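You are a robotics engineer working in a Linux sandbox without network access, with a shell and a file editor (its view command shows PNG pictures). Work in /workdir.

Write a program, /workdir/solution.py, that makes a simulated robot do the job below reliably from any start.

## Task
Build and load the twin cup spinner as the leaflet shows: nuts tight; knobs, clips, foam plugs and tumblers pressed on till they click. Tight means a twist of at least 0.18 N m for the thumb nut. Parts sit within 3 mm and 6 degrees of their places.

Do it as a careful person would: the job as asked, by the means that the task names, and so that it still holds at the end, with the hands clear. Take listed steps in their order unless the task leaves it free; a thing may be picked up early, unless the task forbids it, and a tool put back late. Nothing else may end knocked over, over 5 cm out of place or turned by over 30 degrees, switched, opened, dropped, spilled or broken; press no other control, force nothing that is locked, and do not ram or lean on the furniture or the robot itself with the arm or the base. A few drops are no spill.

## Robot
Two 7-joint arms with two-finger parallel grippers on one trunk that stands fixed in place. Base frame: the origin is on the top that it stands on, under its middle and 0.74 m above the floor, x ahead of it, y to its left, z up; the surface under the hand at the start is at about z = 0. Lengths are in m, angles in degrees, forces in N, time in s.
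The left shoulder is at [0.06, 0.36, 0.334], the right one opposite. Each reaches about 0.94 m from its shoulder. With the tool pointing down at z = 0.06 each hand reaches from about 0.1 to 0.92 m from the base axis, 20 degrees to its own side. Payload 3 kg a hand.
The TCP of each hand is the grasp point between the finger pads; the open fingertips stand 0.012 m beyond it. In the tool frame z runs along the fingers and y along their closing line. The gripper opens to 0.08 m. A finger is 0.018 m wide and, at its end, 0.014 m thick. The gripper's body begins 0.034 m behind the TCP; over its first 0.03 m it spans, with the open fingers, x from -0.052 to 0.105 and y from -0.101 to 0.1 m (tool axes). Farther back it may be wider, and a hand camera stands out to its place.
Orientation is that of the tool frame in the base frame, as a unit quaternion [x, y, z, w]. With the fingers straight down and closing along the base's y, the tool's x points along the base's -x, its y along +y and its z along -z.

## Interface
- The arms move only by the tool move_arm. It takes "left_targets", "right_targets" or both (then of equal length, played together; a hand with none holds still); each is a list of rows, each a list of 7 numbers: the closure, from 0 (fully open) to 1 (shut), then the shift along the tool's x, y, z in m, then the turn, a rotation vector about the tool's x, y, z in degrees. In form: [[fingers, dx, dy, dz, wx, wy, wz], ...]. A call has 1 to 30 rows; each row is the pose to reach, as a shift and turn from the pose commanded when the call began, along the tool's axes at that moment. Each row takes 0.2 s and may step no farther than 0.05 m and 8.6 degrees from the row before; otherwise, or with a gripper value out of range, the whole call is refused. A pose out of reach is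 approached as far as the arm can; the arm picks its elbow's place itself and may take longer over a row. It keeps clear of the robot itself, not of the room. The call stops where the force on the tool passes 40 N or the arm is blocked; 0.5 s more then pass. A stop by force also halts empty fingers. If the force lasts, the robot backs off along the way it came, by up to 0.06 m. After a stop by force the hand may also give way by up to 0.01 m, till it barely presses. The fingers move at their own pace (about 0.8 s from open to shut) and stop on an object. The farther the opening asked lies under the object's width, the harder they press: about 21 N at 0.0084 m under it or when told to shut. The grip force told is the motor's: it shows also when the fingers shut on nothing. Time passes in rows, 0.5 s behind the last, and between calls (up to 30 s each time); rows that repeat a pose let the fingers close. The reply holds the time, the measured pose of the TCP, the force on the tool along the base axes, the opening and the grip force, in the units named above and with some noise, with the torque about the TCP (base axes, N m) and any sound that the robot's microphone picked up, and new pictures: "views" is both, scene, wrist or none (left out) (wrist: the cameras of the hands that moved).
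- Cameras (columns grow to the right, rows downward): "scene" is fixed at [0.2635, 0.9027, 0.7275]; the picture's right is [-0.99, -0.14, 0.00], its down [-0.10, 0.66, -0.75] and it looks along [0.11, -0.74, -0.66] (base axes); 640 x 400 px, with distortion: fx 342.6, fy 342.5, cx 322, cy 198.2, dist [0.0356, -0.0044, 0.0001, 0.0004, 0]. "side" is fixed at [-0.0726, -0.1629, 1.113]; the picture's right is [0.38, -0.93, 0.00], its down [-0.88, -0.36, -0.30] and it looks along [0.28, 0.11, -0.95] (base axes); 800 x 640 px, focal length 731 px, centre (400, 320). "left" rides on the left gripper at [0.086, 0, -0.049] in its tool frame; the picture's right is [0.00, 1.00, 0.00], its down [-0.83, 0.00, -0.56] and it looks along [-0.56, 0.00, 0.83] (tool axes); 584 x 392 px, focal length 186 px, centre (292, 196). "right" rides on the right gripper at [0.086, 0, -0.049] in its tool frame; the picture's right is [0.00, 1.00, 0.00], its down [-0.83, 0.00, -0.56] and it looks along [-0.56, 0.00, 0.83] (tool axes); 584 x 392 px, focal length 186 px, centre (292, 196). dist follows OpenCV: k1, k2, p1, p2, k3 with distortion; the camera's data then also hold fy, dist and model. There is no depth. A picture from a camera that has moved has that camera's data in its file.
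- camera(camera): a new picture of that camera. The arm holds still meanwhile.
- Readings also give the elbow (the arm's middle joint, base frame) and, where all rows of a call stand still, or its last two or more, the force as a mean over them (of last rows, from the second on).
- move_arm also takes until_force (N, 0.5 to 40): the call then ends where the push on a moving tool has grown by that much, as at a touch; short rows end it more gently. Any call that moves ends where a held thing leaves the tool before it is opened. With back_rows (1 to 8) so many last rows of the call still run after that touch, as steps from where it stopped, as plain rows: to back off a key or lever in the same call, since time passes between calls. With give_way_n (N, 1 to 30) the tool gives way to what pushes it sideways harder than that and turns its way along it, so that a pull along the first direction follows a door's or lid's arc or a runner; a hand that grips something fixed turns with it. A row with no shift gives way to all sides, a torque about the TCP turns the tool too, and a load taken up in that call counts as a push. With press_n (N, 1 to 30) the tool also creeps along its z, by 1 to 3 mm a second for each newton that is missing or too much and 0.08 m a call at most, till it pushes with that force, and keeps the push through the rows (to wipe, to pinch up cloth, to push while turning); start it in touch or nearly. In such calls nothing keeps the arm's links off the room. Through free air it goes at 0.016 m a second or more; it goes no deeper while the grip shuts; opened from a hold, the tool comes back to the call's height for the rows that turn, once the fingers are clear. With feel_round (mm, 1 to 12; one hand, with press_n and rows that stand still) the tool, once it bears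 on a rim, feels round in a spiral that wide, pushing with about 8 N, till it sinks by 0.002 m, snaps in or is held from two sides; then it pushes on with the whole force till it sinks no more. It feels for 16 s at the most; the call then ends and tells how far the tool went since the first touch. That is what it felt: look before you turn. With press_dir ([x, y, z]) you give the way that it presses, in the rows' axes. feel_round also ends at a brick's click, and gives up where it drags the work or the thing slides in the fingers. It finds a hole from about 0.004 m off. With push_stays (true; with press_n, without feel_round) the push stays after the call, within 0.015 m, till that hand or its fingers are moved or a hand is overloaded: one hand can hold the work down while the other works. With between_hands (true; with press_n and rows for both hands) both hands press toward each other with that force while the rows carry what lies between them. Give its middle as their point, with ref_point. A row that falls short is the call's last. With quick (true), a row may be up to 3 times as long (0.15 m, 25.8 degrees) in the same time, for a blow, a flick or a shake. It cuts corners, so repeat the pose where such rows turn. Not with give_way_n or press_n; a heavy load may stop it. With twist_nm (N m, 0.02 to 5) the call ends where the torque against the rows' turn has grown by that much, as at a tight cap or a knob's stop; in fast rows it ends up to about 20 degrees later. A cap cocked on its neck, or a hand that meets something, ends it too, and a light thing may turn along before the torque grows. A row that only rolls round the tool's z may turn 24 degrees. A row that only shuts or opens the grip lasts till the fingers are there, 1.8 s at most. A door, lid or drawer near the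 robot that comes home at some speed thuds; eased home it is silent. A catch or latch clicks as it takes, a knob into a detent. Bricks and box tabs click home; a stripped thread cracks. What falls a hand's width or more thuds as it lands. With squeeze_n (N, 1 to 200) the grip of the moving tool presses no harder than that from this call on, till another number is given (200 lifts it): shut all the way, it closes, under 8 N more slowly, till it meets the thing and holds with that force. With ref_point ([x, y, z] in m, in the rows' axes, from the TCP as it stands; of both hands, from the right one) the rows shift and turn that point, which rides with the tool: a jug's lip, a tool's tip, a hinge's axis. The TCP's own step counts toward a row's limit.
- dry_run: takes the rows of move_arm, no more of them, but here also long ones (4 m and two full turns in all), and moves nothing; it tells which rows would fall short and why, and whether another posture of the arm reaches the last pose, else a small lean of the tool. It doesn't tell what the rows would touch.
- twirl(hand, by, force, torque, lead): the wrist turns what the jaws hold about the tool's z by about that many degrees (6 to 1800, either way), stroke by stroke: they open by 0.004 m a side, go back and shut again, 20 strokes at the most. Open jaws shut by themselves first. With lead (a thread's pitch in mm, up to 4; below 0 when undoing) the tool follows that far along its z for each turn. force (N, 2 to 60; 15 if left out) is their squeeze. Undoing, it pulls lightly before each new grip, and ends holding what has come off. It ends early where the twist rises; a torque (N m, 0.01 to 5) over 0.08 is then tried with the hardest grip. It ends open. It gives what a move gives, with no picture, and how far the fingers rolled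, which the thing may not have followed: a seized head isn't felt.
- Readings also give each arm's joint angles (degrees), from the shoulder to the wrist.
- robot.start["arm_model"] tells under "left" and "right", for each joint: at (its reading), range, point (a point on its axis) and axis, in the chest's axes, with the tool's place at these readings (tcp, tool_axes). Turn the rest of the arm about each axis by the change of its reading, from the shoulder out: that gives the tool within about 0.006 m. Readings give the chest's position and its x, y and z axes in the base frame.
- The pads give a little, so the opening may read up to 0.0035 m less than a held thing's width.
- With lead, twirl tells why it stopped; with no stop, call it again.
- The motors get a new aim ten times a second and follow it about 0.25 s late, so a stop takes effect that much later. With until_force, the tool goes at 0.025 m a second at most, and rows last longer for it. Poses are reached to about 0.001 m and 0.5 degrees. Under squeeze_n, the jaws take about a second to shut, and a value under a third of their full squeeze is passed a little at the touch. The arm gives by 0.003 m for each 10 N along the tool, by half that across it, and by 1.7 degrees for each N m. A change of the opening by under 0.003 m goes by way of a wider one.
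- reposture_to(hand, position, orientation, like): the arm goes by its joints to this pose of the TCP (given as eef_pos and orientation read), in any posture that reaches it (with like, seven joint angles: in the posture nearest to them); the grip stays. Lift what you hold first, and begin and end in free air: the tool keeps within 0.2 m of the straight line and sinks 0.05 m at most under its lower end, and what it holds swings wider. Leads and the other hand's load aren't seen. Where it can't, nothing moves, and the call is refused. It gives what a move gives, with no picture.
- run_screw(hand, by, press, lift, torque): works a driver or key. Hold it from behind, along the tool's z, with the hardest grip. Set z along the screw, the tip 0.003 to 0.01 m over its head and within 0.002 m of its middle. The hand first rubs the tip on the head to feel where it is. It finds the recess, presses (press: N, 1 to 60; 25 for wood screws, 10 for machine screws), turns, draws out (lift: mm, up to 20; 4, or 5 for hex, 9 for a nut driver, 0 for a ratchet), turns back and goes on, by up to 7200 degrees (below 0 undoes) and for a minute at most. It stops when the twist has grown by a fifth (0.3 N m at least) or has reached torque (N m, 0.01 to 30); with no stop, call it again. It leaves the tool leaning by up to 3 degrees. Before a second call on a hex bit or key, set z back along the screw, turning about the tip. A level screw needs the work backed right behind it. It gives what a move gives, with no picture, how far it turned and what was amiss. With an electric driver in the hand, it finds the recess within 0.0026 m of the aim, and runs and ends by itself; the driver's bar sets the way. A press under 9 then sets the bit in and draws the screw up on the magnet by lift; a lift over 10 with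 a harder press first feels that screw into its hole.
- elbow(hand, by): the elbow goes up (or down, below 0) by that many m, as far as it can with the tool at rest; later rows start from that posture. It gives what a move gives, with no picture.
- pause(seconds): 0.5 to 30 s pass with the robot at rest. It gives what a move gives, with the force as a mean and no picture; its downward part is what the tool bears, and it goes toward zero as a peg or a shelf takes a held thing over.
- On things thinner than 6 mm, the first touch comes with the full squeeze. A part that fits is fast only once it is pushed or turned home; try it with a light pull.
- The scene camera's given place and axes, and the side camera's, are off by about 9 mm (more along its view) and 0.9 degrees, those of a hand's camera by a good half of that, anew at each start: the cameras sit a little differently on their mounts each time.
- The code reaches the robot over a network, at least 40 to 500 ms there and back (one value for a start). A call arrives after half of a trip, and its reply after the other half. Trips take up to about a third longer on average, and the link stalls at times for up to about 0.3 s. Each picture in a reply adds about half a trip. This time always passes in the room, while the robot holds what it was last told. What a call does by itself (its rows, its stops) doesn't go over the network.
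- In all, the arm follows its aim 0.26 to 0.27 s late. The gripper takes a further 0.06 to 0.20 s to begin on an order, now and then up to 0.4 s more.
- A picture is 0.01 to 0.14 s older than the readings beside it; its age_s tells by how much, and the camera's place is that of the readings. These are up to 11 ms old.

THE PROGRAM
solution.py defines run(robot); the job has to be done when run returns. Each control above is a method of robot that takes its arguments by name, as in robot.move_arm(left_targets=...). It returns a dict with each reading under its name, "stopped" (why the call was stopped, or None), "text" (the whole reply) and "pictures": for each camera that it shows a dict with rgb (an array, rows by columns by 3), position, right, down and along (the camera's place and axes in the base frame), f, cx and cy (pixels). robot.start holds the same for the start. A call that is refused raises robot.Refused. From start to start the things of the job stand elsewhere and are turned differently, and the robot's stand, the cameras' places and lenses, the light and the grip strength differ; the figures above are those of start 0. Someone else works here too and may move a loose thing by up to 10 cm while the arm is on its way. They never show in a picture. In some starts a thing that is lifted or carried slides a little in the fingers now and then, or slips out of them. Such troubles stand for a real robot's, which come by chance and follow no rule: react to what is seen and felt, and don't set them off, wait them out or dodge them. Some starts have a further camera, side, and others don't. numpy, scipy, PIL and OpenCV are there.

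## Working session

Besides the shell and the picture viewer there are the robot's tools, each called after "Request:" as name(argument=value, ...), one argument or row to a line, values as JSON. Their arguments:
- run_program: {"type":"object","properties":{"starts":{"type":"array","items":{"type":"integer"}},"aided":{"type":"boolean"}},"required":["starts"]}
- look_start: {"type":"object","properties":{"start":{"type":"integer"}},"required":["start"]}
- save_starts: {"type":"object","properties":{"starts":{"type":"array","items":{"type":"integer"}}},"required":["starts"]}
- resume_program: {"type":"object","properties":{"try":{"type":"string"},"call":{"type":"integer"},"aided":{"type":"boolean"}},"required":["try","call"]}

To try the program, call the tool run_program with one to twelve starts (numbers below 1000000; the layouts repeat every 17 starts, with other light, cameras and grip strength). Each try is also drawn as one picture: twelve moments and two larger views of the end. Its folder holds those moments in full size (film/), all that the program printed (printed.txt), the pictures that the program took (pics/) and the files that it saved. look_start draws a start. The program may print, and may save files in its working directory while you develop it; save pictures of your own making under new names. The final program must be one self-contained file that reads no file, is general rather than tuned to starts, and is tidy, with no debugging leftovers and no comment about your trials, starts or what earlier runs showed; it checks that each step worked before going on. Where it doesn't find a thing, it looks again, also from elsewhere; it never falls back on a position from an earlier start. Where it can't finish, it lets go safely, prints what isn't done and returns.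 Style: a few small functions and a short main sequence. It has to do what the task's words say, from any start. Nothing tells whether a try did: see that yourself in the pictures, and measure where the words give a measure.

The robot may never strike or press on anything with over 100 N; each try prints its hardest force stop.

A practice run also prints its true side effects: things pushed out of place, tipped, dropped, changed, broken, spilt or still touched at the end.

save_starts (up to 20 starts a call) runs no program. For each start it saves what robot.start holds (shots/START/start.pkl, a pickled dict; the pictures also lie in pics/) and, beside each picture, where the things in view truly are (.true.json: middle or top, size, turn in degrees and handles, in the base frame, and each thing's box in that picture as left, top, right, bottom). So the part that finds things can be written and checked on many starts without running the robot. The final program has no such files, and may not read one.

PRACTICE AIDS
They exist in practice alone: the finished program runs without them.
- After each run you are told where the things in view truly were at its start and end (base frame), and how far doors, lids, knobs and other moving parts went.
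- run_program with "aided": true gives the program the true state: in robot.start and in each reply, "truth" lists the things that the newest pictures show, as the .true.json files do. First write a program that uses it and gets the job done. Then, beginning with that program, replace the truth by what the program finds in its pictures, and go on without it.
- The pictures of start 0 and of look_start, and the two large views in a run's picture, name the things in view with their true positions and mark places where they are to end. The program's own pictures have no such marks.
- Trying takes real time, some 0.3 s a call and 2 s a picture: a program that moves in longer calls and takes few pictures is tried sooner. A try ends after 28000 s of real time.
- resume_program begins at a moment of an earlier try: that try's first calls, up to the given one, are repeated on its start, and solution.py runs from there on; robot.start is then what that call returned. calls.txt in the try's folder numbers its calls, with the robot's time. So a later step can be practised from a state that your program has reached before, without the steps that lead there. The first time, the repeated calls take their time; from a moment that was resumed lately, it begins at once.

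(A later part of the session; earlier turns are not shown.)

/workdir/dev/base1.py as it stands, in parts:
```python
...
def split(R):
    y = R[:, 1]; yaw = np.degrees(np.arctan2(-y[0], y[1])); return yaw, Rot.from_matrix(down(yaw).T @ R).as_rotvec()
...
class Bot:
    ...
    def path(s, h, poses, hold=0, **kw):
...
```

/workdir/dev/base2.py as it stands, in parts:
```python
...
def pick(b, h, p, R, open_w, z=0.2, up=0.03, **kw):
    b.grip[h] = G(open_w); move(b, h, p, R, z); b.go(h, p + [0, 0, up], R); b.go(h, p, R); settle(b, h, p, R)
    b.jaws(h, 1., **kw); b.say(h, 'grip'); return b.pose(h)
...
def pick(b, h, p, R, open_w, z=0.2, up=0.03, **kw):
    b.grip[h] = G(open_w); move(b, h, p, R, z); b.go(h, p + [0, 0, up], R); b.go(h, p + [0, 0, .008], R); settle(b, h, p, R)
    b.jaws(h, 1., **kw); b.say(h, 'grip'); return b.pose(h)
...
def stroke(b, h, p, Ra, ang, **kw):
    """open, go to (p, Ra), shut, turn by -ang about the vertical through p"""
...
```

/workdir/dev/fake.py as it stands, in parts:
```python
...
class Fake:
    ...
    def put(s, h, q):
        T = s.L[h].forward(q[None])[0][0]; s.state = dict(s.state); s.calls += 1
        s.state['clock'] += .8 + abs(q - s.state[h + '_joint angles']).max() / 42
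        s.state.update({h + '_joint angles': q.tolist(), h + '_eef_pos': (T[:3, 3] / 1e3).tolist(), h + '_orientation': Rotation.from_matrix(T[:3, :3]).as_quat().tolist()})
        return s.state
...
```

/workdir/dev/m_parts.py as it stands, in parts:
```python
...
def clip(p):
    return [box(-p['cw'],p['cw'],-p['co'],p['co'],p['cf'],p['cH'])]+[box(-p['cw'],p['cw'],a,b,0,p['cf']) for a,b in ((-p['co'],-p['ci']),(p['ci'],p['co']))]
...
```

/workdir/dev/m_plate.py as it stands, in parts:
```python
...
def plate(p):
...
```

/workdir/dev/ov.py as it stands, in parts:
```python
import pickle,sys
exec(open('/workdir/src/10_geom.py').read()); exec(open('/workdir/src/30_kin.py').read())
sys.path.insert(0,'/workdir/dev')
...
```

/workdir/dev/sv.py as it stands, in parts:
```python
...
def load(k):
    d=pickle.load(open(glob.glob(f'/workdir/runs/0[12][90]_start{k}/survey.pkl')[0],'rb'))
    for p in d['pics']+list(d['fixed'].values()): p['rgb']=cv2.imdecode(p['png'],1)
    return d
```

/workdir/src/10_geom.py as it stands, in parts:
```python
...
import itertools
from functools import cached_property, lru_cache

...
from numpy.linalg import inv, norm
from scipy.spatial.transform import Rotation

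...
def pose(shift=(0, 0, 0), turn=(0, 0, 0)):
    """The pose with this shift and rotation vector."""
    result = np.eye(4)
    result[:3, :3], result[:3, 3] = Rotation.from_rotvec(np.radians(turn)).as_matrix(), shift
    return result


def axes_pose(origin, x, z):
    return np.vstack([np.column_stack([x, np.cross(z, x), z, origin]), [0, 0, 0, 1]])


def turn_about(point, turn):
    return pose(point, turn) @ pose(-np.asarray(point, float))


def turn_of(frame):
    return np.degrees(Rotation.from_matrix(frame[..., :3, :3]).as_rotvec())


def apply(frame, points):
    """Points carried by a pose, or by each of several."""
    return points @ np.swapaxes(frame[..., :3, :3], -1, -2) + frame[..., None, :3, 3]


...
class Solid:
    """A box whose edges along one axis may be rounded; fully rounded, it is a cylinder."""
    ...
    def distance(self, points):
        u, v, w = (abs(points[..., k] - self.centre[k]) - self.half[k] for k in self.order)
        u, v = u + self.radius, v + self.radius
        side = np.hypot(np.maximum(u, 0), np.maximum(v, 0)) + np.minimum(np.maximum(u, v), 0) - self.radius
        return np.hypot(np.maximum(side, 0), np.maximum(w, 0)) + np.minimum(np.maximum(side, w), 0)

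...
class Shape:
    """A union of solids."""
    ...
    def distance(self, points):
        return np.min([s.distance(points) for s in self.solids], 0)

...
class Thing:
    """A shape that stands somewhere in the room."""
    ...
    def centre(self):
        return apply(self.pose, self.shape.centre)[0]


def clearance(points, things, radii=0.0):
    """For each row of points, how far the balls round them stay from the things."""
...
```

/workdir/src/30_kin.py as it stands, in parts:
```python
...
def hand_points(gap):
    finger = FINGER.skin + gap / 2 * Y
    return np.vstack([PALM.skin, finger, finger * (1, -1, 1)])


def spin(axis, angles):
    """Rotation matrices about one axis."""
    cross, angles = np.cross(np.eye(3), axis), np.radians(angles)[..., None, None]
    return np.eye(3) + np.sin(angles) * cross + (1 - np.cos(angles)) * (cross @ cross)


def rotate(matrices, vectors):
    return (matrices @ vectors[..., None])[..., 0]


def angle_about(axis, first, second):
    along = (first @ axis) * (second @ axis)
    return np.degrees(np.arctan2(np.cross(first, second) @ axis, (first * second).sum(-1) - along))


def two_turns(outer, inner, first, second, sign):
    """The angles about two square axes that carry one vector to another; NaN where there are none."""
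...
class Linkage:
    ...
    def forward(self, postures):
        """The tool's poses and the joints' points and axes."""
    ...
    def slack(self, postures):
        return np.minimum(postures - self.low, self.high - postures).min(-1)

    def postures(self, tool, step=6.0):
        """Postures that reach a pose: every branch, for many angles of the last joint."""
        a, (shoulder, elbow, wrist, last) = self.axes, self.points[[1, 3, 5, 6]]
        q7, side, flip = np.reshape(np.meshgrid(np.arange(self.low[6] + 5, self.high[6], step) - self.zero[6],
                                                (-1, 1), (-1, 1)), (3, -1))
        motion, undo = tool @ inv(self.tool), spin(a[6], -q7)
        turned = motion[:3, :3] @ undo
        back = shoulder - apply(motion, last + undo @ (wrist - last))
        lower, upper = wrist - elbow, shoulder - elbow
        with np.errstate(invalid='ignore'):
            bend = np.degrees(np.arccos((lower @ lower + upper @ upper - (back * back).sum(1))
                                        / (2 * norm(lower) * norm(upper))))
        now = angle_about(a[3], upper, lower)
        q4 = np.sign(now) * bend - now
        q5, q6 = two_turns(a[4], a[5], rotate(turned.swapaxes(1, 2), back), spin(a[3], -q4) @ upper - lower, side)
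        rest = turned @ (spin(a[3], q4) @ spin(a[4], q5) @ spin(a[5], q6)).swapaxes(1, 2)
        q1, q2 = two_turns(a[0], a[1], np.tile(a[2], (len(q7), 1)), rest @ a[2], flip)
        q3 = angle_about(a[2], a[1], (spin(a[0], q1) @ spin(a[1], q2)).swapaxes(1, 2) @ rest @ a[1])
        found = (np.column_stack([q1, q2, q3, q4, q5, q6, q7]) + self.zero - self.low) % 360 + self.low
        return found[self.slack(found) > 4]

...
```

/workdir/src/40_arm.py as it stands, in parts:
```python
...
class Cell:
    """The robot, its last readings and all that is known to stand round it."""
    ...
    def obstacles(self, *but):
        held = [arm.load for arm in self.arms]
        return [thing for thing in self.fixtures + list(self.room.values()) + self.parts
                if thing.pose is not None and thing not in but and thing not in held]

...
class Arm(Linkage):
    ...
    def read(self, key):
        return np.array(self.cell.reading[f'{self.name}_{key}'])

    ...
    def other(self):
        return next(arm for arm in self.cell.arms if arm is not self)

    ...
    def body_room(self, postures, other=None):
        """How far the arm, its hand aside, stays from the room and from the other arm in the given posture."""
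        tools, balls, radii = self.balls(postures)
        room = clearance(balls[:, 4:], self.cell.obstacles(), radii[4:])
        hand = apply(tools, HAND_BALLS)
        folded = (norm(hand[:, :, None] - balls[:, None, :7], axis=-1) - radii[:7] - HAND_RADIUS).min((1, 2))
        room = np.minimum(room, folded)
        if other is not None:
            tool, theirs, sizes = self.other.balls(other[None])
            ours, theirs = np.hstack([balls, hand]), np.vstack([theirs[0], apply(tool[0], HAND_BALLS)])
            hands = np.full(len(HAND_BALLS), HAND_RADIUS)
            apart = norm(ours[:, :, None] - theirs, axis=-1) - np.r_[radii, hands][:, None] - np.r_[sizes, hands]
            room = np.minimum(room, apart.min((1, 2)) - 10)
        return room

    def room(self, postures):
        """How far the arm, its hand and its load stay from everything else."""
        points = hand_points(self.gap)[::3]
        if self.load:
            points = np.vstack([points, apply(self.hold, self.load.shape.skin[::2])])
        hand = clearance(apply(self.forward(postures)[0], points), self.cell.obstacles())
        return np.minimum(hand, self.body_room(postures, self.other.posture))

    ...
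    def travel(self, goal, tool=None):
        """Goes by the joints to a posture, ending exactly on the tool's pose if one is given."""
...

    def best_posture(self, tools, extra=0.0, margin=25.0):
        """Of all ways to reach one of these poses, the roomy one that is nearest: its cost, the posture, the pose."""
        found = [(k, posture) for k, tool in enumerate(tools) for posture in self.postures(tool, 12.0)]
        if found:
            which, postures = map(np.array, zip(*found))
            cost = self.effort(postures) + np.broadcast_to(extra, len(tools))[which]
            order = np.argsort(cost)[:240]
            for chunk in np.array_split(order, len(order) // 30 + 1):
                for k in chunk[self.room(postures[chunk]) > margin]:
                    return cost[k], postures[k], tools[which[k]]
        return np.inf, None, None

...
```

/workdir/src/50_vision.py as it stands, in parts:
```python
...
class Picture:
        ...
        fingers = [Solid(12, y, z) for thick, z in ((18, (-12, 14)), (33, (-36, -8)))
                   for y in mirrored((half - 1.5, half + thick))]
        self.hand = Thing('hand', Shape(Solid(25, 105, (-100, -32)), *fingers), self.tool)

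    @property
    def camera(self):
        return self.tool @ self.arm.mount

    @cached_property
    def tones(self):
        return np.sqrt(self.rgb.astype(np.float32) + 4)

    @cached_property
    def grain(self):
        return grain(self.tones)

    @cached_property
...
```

View /workdir/v/f.png

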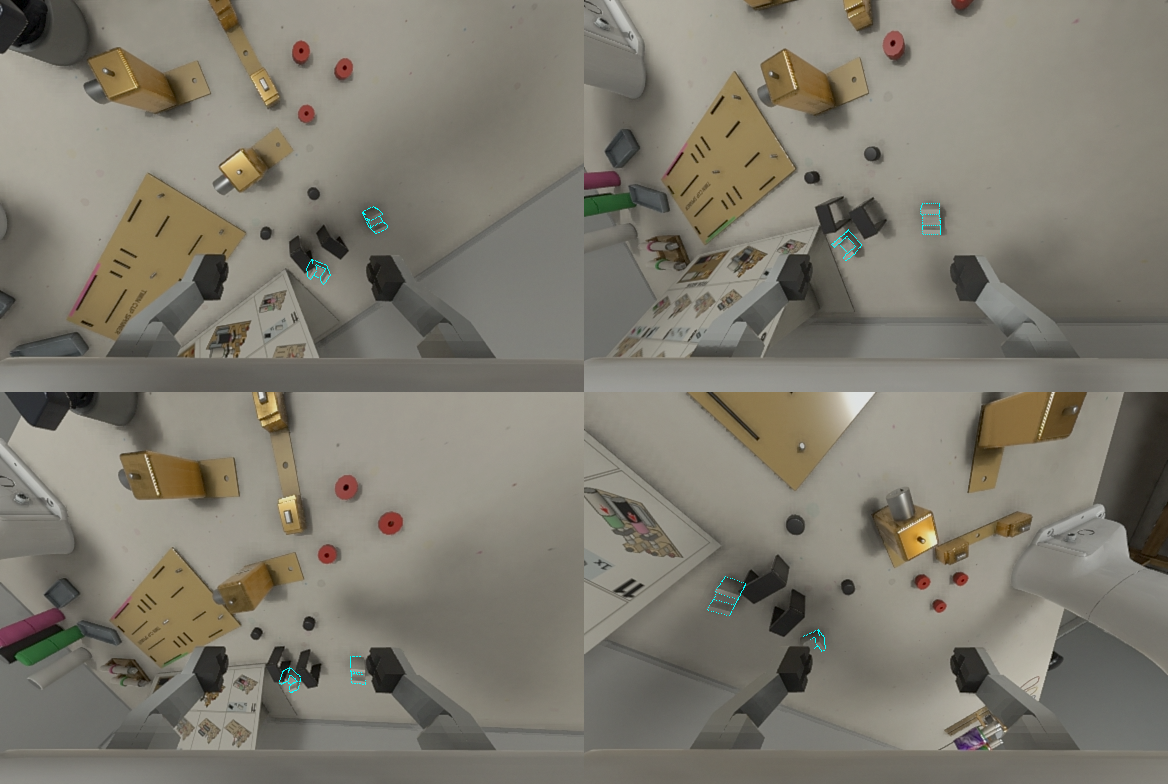

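```bash
cd /workdir
python - <<'EOF'
s=open('src/30_kin.py').read()
old=s[s.index("    def postures(self"):]
new='''    def postures(self, tools, step=12.0):
        """Postures that reach these poses, on every branch and for many angles of the last joint, and whose they are."""
        a, (shoulder, elbow, wrist, last) = self.axes, self.points[[1, 3, 5, 6]]
        which, q7, side = (v.ravel() for v in np.meshgrid(
            np.arange(len(tools)), np.arange(self.low[6] + 5, self.high[6], step) - self.zero[6], (-1, 1)))
        motion, undo = (np.asarray(tools) @ inv(self.tool))[which], spin(a[6], -q7)
        turned = motion[:, :3, :3] @ undo
        back = shoulder - motion[:, :3, 3] - rotate(motion[:, :3, :3], last + undo @ (wrist - last))
        lower, upper = wrist - elbow, shoulder - elbow
        with np.errstate(invalid='ignore'):
            bend = np.degrees(np.arccos((lower @ lower + upper @ upper - (back * back).sum(1))
                                        / (2 * norm(lower) * norm(upper))))
        now = angle_about(a[3], upper, lower)
        q4 = np.sign(now) * bend - now
        q5, q6 = two_turns(a[4], a[5], rotate(turned.swapaxes(1, 2), back), spin(a[3], -q4) @ upper - lower, side)
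        rest, found = turned @ (spin(a[3], q4) @ spin(a[4], q5) @ spin(a[5], q6)).swapaxes(1, 2), []
        for flip in (-1, 1):
            q1, q2 = two_turns(a[0], a[1], np.tile(a[2], (len(q7), 1)), rest @ a[2], flip)
            q3 = angle_about(a[2], a[1], rotate((spin(a[0], q1) @ spin(a[1], q2)).swapaxes(1, 2), rest @ a[1]))
            found.append((np.column_stack([q1, q2, q3, q4, q5, q6, q7]) + self.zero - self.low) % 360 + self.low)
        found = np.vstack(found)
        within = self.slack(found) > 4
        return found[within], np.tile(which, 2)[within]

    def track(self, postures, paths):
        """How each posture changes, by the least joint motion, along its path of tool poses; NaN where it can't."""
        trail = [postures]
        for tools in np.swapaxes(paths, 0, 1):
            for _ in range(3):
                now, points, axes = self.forward(postures)
                error = np.c_[(tools - now)[:, :3, 3], 5 * turn_of(tools[:, :3, :3] @ now[:, :3, :3].swapaxes(1, 2))]
                jacobian = np.dstack([np.cross(axes, now[:, None, :3, 3] - points) * np.pi / 180, 5 * axes])
                weights = np.linalg.solve(jacobian.swapaxes(1, 2) @ jacobian + 0.02 * np.eye(6), error[..., None])
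                postures = postures + np.clip(jacobian @ weights, -25, 25)[..., 0]
            trail.append(np.where(norm(error, axis=1, keepdims=True) < 3, postures, np.nan))
        return np.stack(trail, 1)

    def strain(self, postures):
        """A cost for cramped, stretched or twisted postures."""
        cramped = 2.5 * np.maximum(18 - self.slack(postures), 0) + 1.5 * np.maximum(55 - postures[..., 3], 0)
        return cramped + abs(postures) @ (0.05, 0, 0.15, 0, 0.15, 0, 0)


def distance_in_joints(first, second):
    return 0.2 * abs(first - second).max(-1) + 0.05 * abs(first - second).sum(-1)

'''
s=s.replace(old,new); open('src/30_kin.py','w').write(s)
s=open('src/40_arm.py').read()
old=s[s.index("    def best_posture("):]
new='''    def best_posture(self, tools, margin=25.0):
        """Of all ways to reach one of these poses, the roomy one that is nearest: its cost, the posture, the pose."""
        postures, which = self.postures(tools)
        cost = self.strain(postures) + distance_in_joints(postures, self.posture)
        order = np.argsort(cost)[:300]
        for chunk in np.array_split(order, len(order) // 30 + 1) if len(order) else ():
            for k in chunk[self.room(postures[chunk], self.other.home) > margin]:
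                return cost[k], postures[k], tools[which[k]]
        return np.inf, None, None

    def ways(self, paths, costs, groups):
        """The best ways to run through paths of tool poses: their costs, joint trails and paths' numbers."""
        postures, which = self.postures(paths[:, 0])
        rank = costs[which] + self.strain(postures)
        for key, most in ((which, 5), (groups[which], 40)):
            rank[rank_within(key, rank) >= most] = np.inf
        best = np.argsort(rank)[:min(np.isfinite(rank).sum(), 500)]
        if not len(best):
            return rank[best], None, best
        trails, which = self.track(postures[best], paths[which[best], 1:]), which[best]
        good = self.slack(trails).min(1) > 3
        trails, which = trails[good], which[good]
        room = self.body_room(trails[:, ::2].reshape(-1, 7), self.other.home) if len(which) else np.zeros(0)
        room = room.reshape(-1, (trails.shape[1] + 1) // 2).min(1)
        cost = costs[which] + self.strain(trails).max(1) + 2 * np.maximum(25 - room, 0)
        cost += 0.2 * abs(np.diff(trails, axis=1)).max((1, 2))
        return cost[room > 4], trails[room > 4], which[room > 4]

    def choose_home(self):
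        """Picks a high posture, turned outward as far as the walls allow, to wait in."""
        homes = np.array([(-turn, -25, 0, 115, 0, 85, 0) for turn in (75, 50, 25, 0)], float)
        self.home = homes[np.argmax(np.r_[self.body_room(homes[:-1]) > 30, True])]

    def park(self):
        if abs(self.posture - self.home).max() > 12:
            self.travel(self.home)


def rank_within(groups, costs):
    """For each entry, how many of its group cost less."""
    order, ranks = np.lexsort((costs, groups)), np.zeros(len(costs), int)
    ranks[order] = np.arange(len(costs)) - np.searchsorted(groups[order], groups[order])
    return ranks

'''
s=s.replace(old,new)
s=s.replace('''    def room(self, postures):''','''    def room(self, postures, other=None):''').replace("self.body_room(postures, self.other.posture))","self.body_room(postures, self.other.posture if other is None else other))")
s=s.replace("apart = norm(ours[:, :, None] - theirs, axis=-1) - np.r_[radii, hands][:, None] - np.r_[sizes, hands]","apart = cdist(ours.reshape(-1, 3), theirs) - np.r_[sizes, hands]").replace("apart.min((1, 2)) - 10)","(apart.min(1).reshape(len(ours), -1) - np.r_[radii, hands]).min(1) - 10)")
open('src/40_arm.py','w').write(s)
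s=open('src/10_geom.py').read()
s=s.replace("from scipy.spatial.transform","from scipy.spatial.distance import cdist\nfrom scipy.spatial.transform").replace("cached_property, lru_cache","cached_property")
s=s.replace('''    result = np.eye(4)
    result[:3, :3], result[:3, 3] = Rotation.from_rotvec(np.radians(turn)).as_matrix(), shift
''','''    result = np.eye(4)
    result[:3, :3], result[:3, 3] = cv2.Rodrigues(np.radians(turn, dtype=float))[0], shift
''')
open('src/10_geom.py','w').write(s)
EOF
cat > src/25_kinds.py <<'EOF'

class Grasp:
    """The tool's pose in a part's frame, the part's width there, and a cost for being less than ideal."""

    def __init__(self, tool, width, cost):
        self.tool, self.width, self.cost = tool, width, cost


def grasps(points, width, closing=Y, pitches=range(-45, 46, 15), ideal=0, cost=0):
    """Grasps at some points, the best first, pitched about the closing line, with the camera on either side."""
    return [Grasp(pose(point, pitch * closing) @ axes_pose(np.zeros(3), side * np.cross(Z, closing), -Z), width,
                  cost + 6 * k + 0.3 * abs(pitch - ideal))
            for k, point in enumerate(points) for pitch in pitches for side in (1, -1)]


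class Kind:
    """A kind of part: how it looks, how it is held and how it goes on."""

    def __init__(self, shape, likeness, folds, holds, entry, force, clicks=False, rest=np.eye(4)):
        self.shape, self.likeness, self.folds, self.rest = shape, likeness, folds, rest
        self.entry, self.force, self.clicks = np.array(entry, float), force, clicks
        self.grasps = holds[::2] if folds == ROUND else holds
        self.turns = np.array([pose(turn=360 * k / folds * Z) for k in range(folds)])


def sleeve_grasps(width, top):
    tilts = (-90, -75, -60, -45, -30, 30, 45, 60, 75, 90)
    holds = grasps([(0, 0, top - depth) for depth in (45, 28, 14)], width, pitches=tilts)
    for hold in holds:
        hold.cost = 0.2 * (hold.tool[2, 3] - top + 45)
    return holds


ROUND = 24
KINDS = {
    'motor': Kind(MOTOR, 0.67, 1, grasps([(14, 0, 70), (14, 0, 76)], 48), (0, 0, 17), 8),
    'bridge': Kind(BRIDGE, 0.6, 2, grasps([(0, 60, 22)], 46), (0, 0, 17), 8),
    'nut': Kind(NUT, 0.85, ROUND, grasps([(0, 0, 17.5)], 25.5, pitches=range(-50, 51, 10)), (0, 0, 14), 4),
    'knob': Kind(KNOB, 0.9, ROUND, grasps([(0, 0, 15), (0, 0, 17.5)], 21), (0, 0, 13), 12, True),
    'saddle': Kind(SADDLE, 0.45, 2, grasps([(0, 0, 21)], 36)[::2] + grasps([(0, 0, 17)], 24, X, cost=30)[::2],
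                   (0, 0, 11), 8),
    'tray': Kind(TRAY, 0.8, 2, grasps([(0, 0, 17.5), (0, 0, 20.5), (25, 0, 20.5), (-25, 0, 20.5)], 54)[::2],
                 (0, 0, 7), 6),
    'clip': Kind(CLIP, 0.76, 2, grasps([(0, 0, 44)], 46)[::2] + grasps([(0, 0, 58.5)], 24, X, cost=40)[::2],
                 (0, 0, 48), 12, True),
    **{f'{colour} arm': Kind(shape, 0.52, 1, grasps([(64, 0, 3), (31, 0, 5)], 22), (26, 0, 0), 6, rest=pose(27 * Z))
       for colour, shape in ARMS.items()},
    **{f'{colour} plug': Kind(shape, 0.84, ROUND, sleeve_grasps(46, 128), (71, 0, 0), 12, True)
       for colour, shape in PLUGS.items()},
    **{f'{colour} tumbler': Kind(shape, likeness, ROUND, sleeve_grasps(53, 130), (122, 0, 0), 12, True)
       for (colour, shape), likeness in zip(TUMBLERS.items(), (0.58, 0.9))},
}


def leaflet_steps():
    """The kinds of the parts and their places on the plate, in the leaflet's order."""
    def pair(kinds, x, z, turn=0 * Y):
        return [(kind, pose((x, lane, z), turn)) for kind, lane in zip(kinds, (60, -60))]

    return (pair(['motor'] * 2, -124, 7) + [('bridge', pose((-15, 0, 7)))]
            + pair(['nut'] * 2, -170, 10) + [('nut', pose((-15, 0, 10)))]
            + pair(['knob'] * 2, -110, 93) + pair(['saddle'] * 2, -15, 41) + pair(['tray'] * 2, 100, 7)
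            + pair(['green arm', 'pink arm'], 1, 68) + pair(['clip'] * 2, -15, 35)
            + pair(['green plug', 'pink plug'], 20, 68, 90 * Y)
            + pair(['white tumbler', 'black tumbler'], 31, 68, 90 * Y))


class Part(Thing):
    def __init__(self, name, place=None):
        super().__init__(name, KINDS[name].shape, place)
        self.kind, self.fitted = KINDS[name], False

EOF
cat > src/60_plan.py <<'EOF'

# ---------------------------------------------------------------- planning a move

class Move:
    """How an arm takes a part and where it brings it."""

    def __init__(self, cost, arm, part, grasp, pick, place):
        self.cost, self.arm, self.part, self.grasp, self.pick, self.place = cost, arm, part, grasp, pick, place


class Way:
    """Tool poses from free air down to a part or its place, the posture to start in, and the fingers' opening."""

    def __init__(self, path, posture, gap):
        self.path, self.posture, self.gap = path, posture, gap


def raised(tools, heights):
    tools = np.array(tools)
    tools[..., 2, 3] += heights
    return tools


def lifts(cell, tools, part, lowest):
    """How far to rise from these poses so that hand and load pass over whatever stands near."""
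    near = [thing for thing in cell.parts if thing.pose is not None and thing is not part
            and norm((thing.centre - tools[:, :3, 3].mean(0))[:2]) < 260]
    ceiling = max([apply(thing.pose, thing.shape.corners)[:, 2].max() for thing in near] + [20]) + 25
    return np.maximum(ceiling - np.minimum(apply(tools, hand_points(40)[::12])[..., 2].min(1), lowest), 55)


def hand_costs(cell, paths, gaps, part):
    """What it costs to bring the hand along each path, for want of room; infinite if there is too little."""
    flat = [thing for thing in cell.obstacles(part) if thing.name in ('bench', 'plate')]
    others = [thing for thing in cell.obstacles(part) if thing not in flat]
    costs = np.full(len(paths), np.inf)
    for gap in set(gaps):
        live = np.flatnonzero((gaps == gap) & (paths[:, -1, 2, 2] < 0.05) & (abs(paths[:, -1, 2, 1]) < 0.5))
        for stride, steps in ((9, [-1]), (1, [-1]), (2, range(1, paths.shape[1] - 1))):
            for chunk in np.array_split(live, len(live) * len(steps) // (60 * stride) + 1) if len(live) else ():
                points = apply(paths[chunk][:, steps], hand_points(gap)[::stride]).reshape(len(chunk), -1, 3)
                room = clearance(points, others)
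                cost = np.where((room > 1.5) & (clearance(points, flat) > 1.5), 4 * np.maximum(10 - room, 0), np.inf)
                costs[chunk] = cost if stride == 9 else np.maximum(costs[chunk], cost)
            live = live[np.isfinite(costs[live])]
    return costs


def usable_grasps(part):
    """The grasps in which the hand touches the part with its pads alone."""
    return [grasp for grasp in part.kind.grasps
            if part.shape.distance(apply(grasp.tool, hand_points(grasp.width + 5))).min() > 1.8]


def tool_poses(place, part, holds):
    """For all grasps and all like turns of a part at a place, the tool's poses and the grasps' numbers."""
    tools = place @ part.kind.turns @ np.array([grasp.tool for grasp in holds])[:, None]
    return tools.reshape(-1, 4, 4), np.repeat(np.arange(len(holds)), len(part.kind.turns))


def descents(cell, tools, part, bottom):
    heights = lifts(cell, tools, part, bottom)
    return np.stack([raised(tools, h) for h in (heights, (heights + 22) / 2, 22, 0)], 1)


def pick_paths(cell, part, holds):
    tools, groups = tool_poses(part.pose, part, holds)
    paths = descents(cell, tools, part, apply(part.pose, part.shape.skin)[:, 2].min())
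    widths = np.array([grasp.width for grasp in holds], float)[groups]
    costs, gaps = hand_costs(cell, paths, widths + 16, part), widths + 16
    tight = np.flatnonzero(costs > 15)
    narrow = hand_costs(cell, paths[tight], widths[tight] + 8, part) + 15
    gaps[tight[narrow < costs[tight]]] -= 8
    costs[tight] = np.minimum(costs[tight], narrow)
    return paths, costs + np.array([grasp.cost for grasp in holds])[groups], groups, gaps


def place_paths(cell, part, holds, goal, entry, sweep):
    """Paths down to where the part meets its place, on to its seat and, for a nut, round by a stroke."""
    seats, groups = tool_poses(goal, part, holds)
    entries = pose(entry) @ seats
    paths = descents(cell, entries, part, apply(pose(entry) @ goal, part.shape.skin)[:, 2].min())
    onward = [pose(entry / 2) @ seats, seats]
    onward += [turn_about(goal[:3, 3], -turn * Z) @ seats for turn in np.linspace(0, sweep, 5)[1:] if sweep]
    paths = np.concatenate([paths, np.stack(onward, 1)], 1)
    gaps = np.array([grasp.width for grasp in holds], float)[groups] + 8
    return paths, hand_costs(cell, paths, gaps, part), groups, gaps


def arm_ways(arm, paths, costs, groups, gaps):
    """An arm's ways along the open paths: costs, first postures, grasps' numbers and the ways themselves."""
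    live = np.flatnonzero(np.isfinite(costs))
    cost, trails, which = arm.ways(paths[live], costs[live], groups[live]) if len(live) else ([], None, [])
    return [(c, groups[k], Way(paths[k], trail[0], gaps[k])) for c, trail, k in zip(cost, trails, live[which])
            ] if len(cost) else []


def plan_move(cell, part, goal, entry, sweep=0):
    """The cheapest move of a part to a goal by either arm, or None."""
    holds = usable_grasps(part)
    picks = pick_paths(cell, part, holds)
    paths, costs, groups, gaps = place_paths(cell, part, holds, goal, entry, sweep)
    costs[~np.isin(groups, picks[2][np.isfinite(picks[1])])] = np.inf
    picks[1][~np.isin(picks[2], groups[np.isfinite(costs)])] = np.inf
    best = None
    for arm in sorted(cell.arms, key=lambda arm: abs(norm((goal[:3, 3] - arm.points[1])[:2]) - 480)):
        if best and best.cost < 90:
            break
        takes = arm_ways(arm, *picks)
        puts = arm_ways(arm, paths, costs, groups, gaps) if takes else []
        if puts:
            (first, last), (cost, group) = ([np.array([key(way) for way in ways]) for ways in (takes, puts)]
                                            for key in (lambda way: way[2].posture, lambda way: way[:2]))
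            total = cost[:, :1] + group[:, 0] + distance_in_joints(first[:, None], last)
            total += np.where(cost[:, 1:] == group[:, 1], 0.3 * distance_in_joints(first, arm.posture)[:, None], np.inf)
            i, j = np.unravel_index(total.argmin(), total.shape)
            if total[i, j] < (best.cost if best else np.inf):
                best = Move(total[i, j], arm, part, holds[takes[i][1]], takes[i][2], puts[j][2])
    return best

EOF
cat >> dev/off.py <<'EOF'
NAMES=dict(gplug='green plug',pplug='pink plug',btum='black tumbler',wtum='white tumbler',garm='green arm',parm='pink arm')
WALL={17:(-527,732),18:(-529,732),20:(-828,733),23:(-978,686),24:(-528,734),25:(-927,735),28:(-827,734),31:(-880,683),33:(-828,733)}
def offline_cell(k):
    r=Fake(k%17); cell=Cell(r); F=pickle.load(open(f'/workdir/dev/found{k}.pkl','rb'))
    side,back=WALL.get(k,(-1028,733)); cell.plate=Thing('plate',PLATE,F[0][1])
    cell.room=dict(plate=cell.plate,leaflet=Thing('leaflet',LEAFLET_STAND,F[1][1]),back=Thing('wall',Shape(Solid((back+10,2000),2000,(0,2000))),pose()),side=Thing('wall',Shape(Solid(2000,(-2000,side-10),(0,2000))),pose()))
    cell.parts=[Part(NAMES.get(n,n),p) for n,p in F[2:]]
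    if k==28: [p for p in cell.parts if p.name=='saddle'][1].pose=pose((570,39,0),-66*Z)
    A=[p for p in cell.parts if 'arm' in p.name]; R=A[0].pose.copy(); R[:3,3]=(A[0].pose[:3,3]+A[1].pose[:3,3])/2*(1,1,0); cell.room['rack']=Thing('rack',RACK,R)
    for a in cell.arms: a.choose_home(); r.put(a.name,a.home)
    cell.reading=r.state
    return cell
def tilt(T): return int(np.degrees(np.arccos(-T[2,2])))*(1 if T[2,0]>0 else -1)
EOF
cat > /tmp/p1.py <<'EOF'
exec(open('/workdir/dev/off.py').read())
for k in eval(sys.argv[1]):
    cell=offline_cell(k); t0=time.time(); out=[]
    for name,place in leaflet_steps():
        goal=cell.plate.pose@place; loose=[p for p in cell.parts if p.name==name and not p.fitted]; entry=cell.plate.pose[:3,:3]@KINDS[name].entry; m=None
        for sweep in ((75,60,45,30) if name=='nut' else (0,)):
            for p in loose:
                m=plan_move(cell,p,goal,entry,sweep)
                if m: break
            if m: break
        if m:
            out.append('%s %s%d %d/%d%s'%(name.split()[-1][:3],m.arm.name[0],m.cost,tilt(m.pick.path[0]),tilt(m.place.path[0]),' s%d'%sweep if sweep else '')); p=m.part
        else:
            p=loose[0]; h=usable_grasps(p); a=pick_paths(cell,p,h); b=place_paths(cell,p,h,goal,entry,sweep)
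            out.append('%s NONE(%d:%s;%d:%s)'%(name,np.isfinite(a[1]).sum(),[len(arm_ways(x,*a)) for x in cell.arms],np.isfinite(b[1]).sum(),[len(arm_ways(x,*b)) for x in cell.arms]))
        p.pose=goal; p.fitted=True
    print(k,' | '.join(out),round(time.time()-t0),flush=True)
EOF
export OMP_NUM_THREADS=1; timeout 550 python /tmp/p1.py "[20,23,17]" > /tmp/o1 2>&1 & timeout 550 python /tmp/p1.py "[22,27,31]" > /tmp/o2 2>&1; wait; cat /tmp/o1 /tmp/o2
```

```text
20 mot r36 0/0 | mot l36 0/0 | bri r66 -15/-14 | nut NONE(186:[245, 260];0:[0, 0]) | nut r93 40/40 s75 | nut NONE(152:[275, 208];0:[0, 0]) | kno r67 0/0 | kno l62 0/0 | sad r72 0/0 | sad l79 14/14 | tra r137 29/29 | tra r137 29/29 | arm r84 29/29 | arm r119 30/29 | cli r35 0/0 | cli l46 14/14 | plu r54 90/15 | plu r126 -30/61 | tum r65 90/29 | tum r115 -29/61 24
23 mot l79 15/14 | mot l81 -15/-14 | bri r156 45/45 | nut NONE(181:[289, 295];0:[0, 0]) | nut r148 50/50 s75 | nut NONE(175:[286, 273];0:[0, 0]) | kno l53 0/0 | kno l114 -15/-14 | sad l95 14/14 | saddle NONE(19:[92, 89];0:[0, 0]) | tra r205 29/29 | tray NONE(1:[0, 2];15:[0, 4]) | green arm NONE(0:[0, 0];13:[0, 22]) | pink arm NONE(1:[0, 5];2:[0, 2]) | cli l90 15/14 | clip NONE(12:[48, 24];0:[0, 0]) | plu r57 45/-52 | plu r102 45/-45 | tum r82 -29/61 | tum r68 -30/61 25
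17 mot l81 30/29 | motor NONE(0:[0, 0];28:[35, 88]) | bri l98 45/45 | nut l154 40/40 s75 | nut l176 40/40 s30 | nut NONE(149:[318, 0];0:[0, 0]) | kno l60 15/14 | kno l105 45/45 | sad l92 45/45 | sad l129 45/45 | tra l108 15/14 | tra l71 15/14 | green arm NONE(0:[0, 0];13:[54, 50]) | pink arm NONE(0:[0, 0];13:[42, 45]) | cli l58 15/14 | cli l91 29/29 | plu r52 90/29 | plu r87 90/0 | tum r69 90/29 | tum l96 -75/14 30
22 mot r77 45/45 | mot r231 45/45 | bri r66 29/30 | nut r117 40/40 s75 | nut l134 30/30 s45 | nut NONE(139:[294, 312];0:[0, 0]) | kno r75 15/15 | kno l98 -14/-15 | sad r73 30/30 | sad r103 45/45 | tra r47 0/0 | tra r68 30/30 | green arm NONE(0:[0, 0];13:[0, 54]) | arm r136 0/0 | cli r67 29/30 | cli l115 29/30 | plu r67 59/-30 | plu r64 -30/60 | tum r83 -45/52 | tum r61 -29/60 23
27 mot r85 30/30 | mot l60 -29/-30 | bri r84 -15/-15 | nut l97 40/40 s60 | nut r157 50/50 s75 | nut NONE(174:[300, 314];0:[0, 0]) | kno r62 29/30 | kno l59 0/0 | sad r74 0/0 | sad l109 14/15 | tra r59 30/30 | tra r130 30/30 | arm r89 0/0 | pink arm NONE(1:[0, 5];13:[0, 28]) | cli r74 0/0 | clip NONE(17:[79, 57];7:[0, 0]) | plu r60 75/-33 | plu r62 -30/60 | tum r66 75/-33 | tum r64 -30/60 13
31 mot l98 0/0 | mot l41 0/0 | bri l85 30/30 | nut r107 50/50 s75 | nut r165 40/40 s75 | nut NONE(168:[280, 255];0:[0, 0]) | kno l47 0/0 | kno l77 -14/-15 | sad l53 15/15 | saddle NONE(2:[10, 8];8:[5, 0]) | tra r89 29/30 | tra r201 30/30 | arm r133 0/0 | pink arm NONE(1:[0, 2];13:[0, 8]) | cli l83 30/30 | cli l127 29/30 | plu r90 -29/61 | plu r85 -30/64 | tum r85 59/-30 | tum r81 -30/60 19
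```

```bash
cd /workdir; ls; wc -l src/*.py dev/*.py
```

```text
dev
pics
runs
shots
solution.py
src
start0
v
  225 src/10_geom.py
   47 src/20_parts.py
   72 src/25_kinds.py
  125 src/30_kin.py
  209 src/40_arm.py
  247 src/50_vision.py
  120 src/60_plan.py
   45 dev/base0.py
   65 dev/base1.py
   58 dev/base2.py
  121 dev/dfit.py
   18 dev/fake.py
   26 dev/kin.py
   33 dev/m_parts.py
   13 dev/m_plate.py
   10 dev/mont.py
   49 dev/off.py
   23 dev/ov.py
    7 dev/shots.py
   36 dev/survey1.py
    5 dev/sv.py
 1554 total
```

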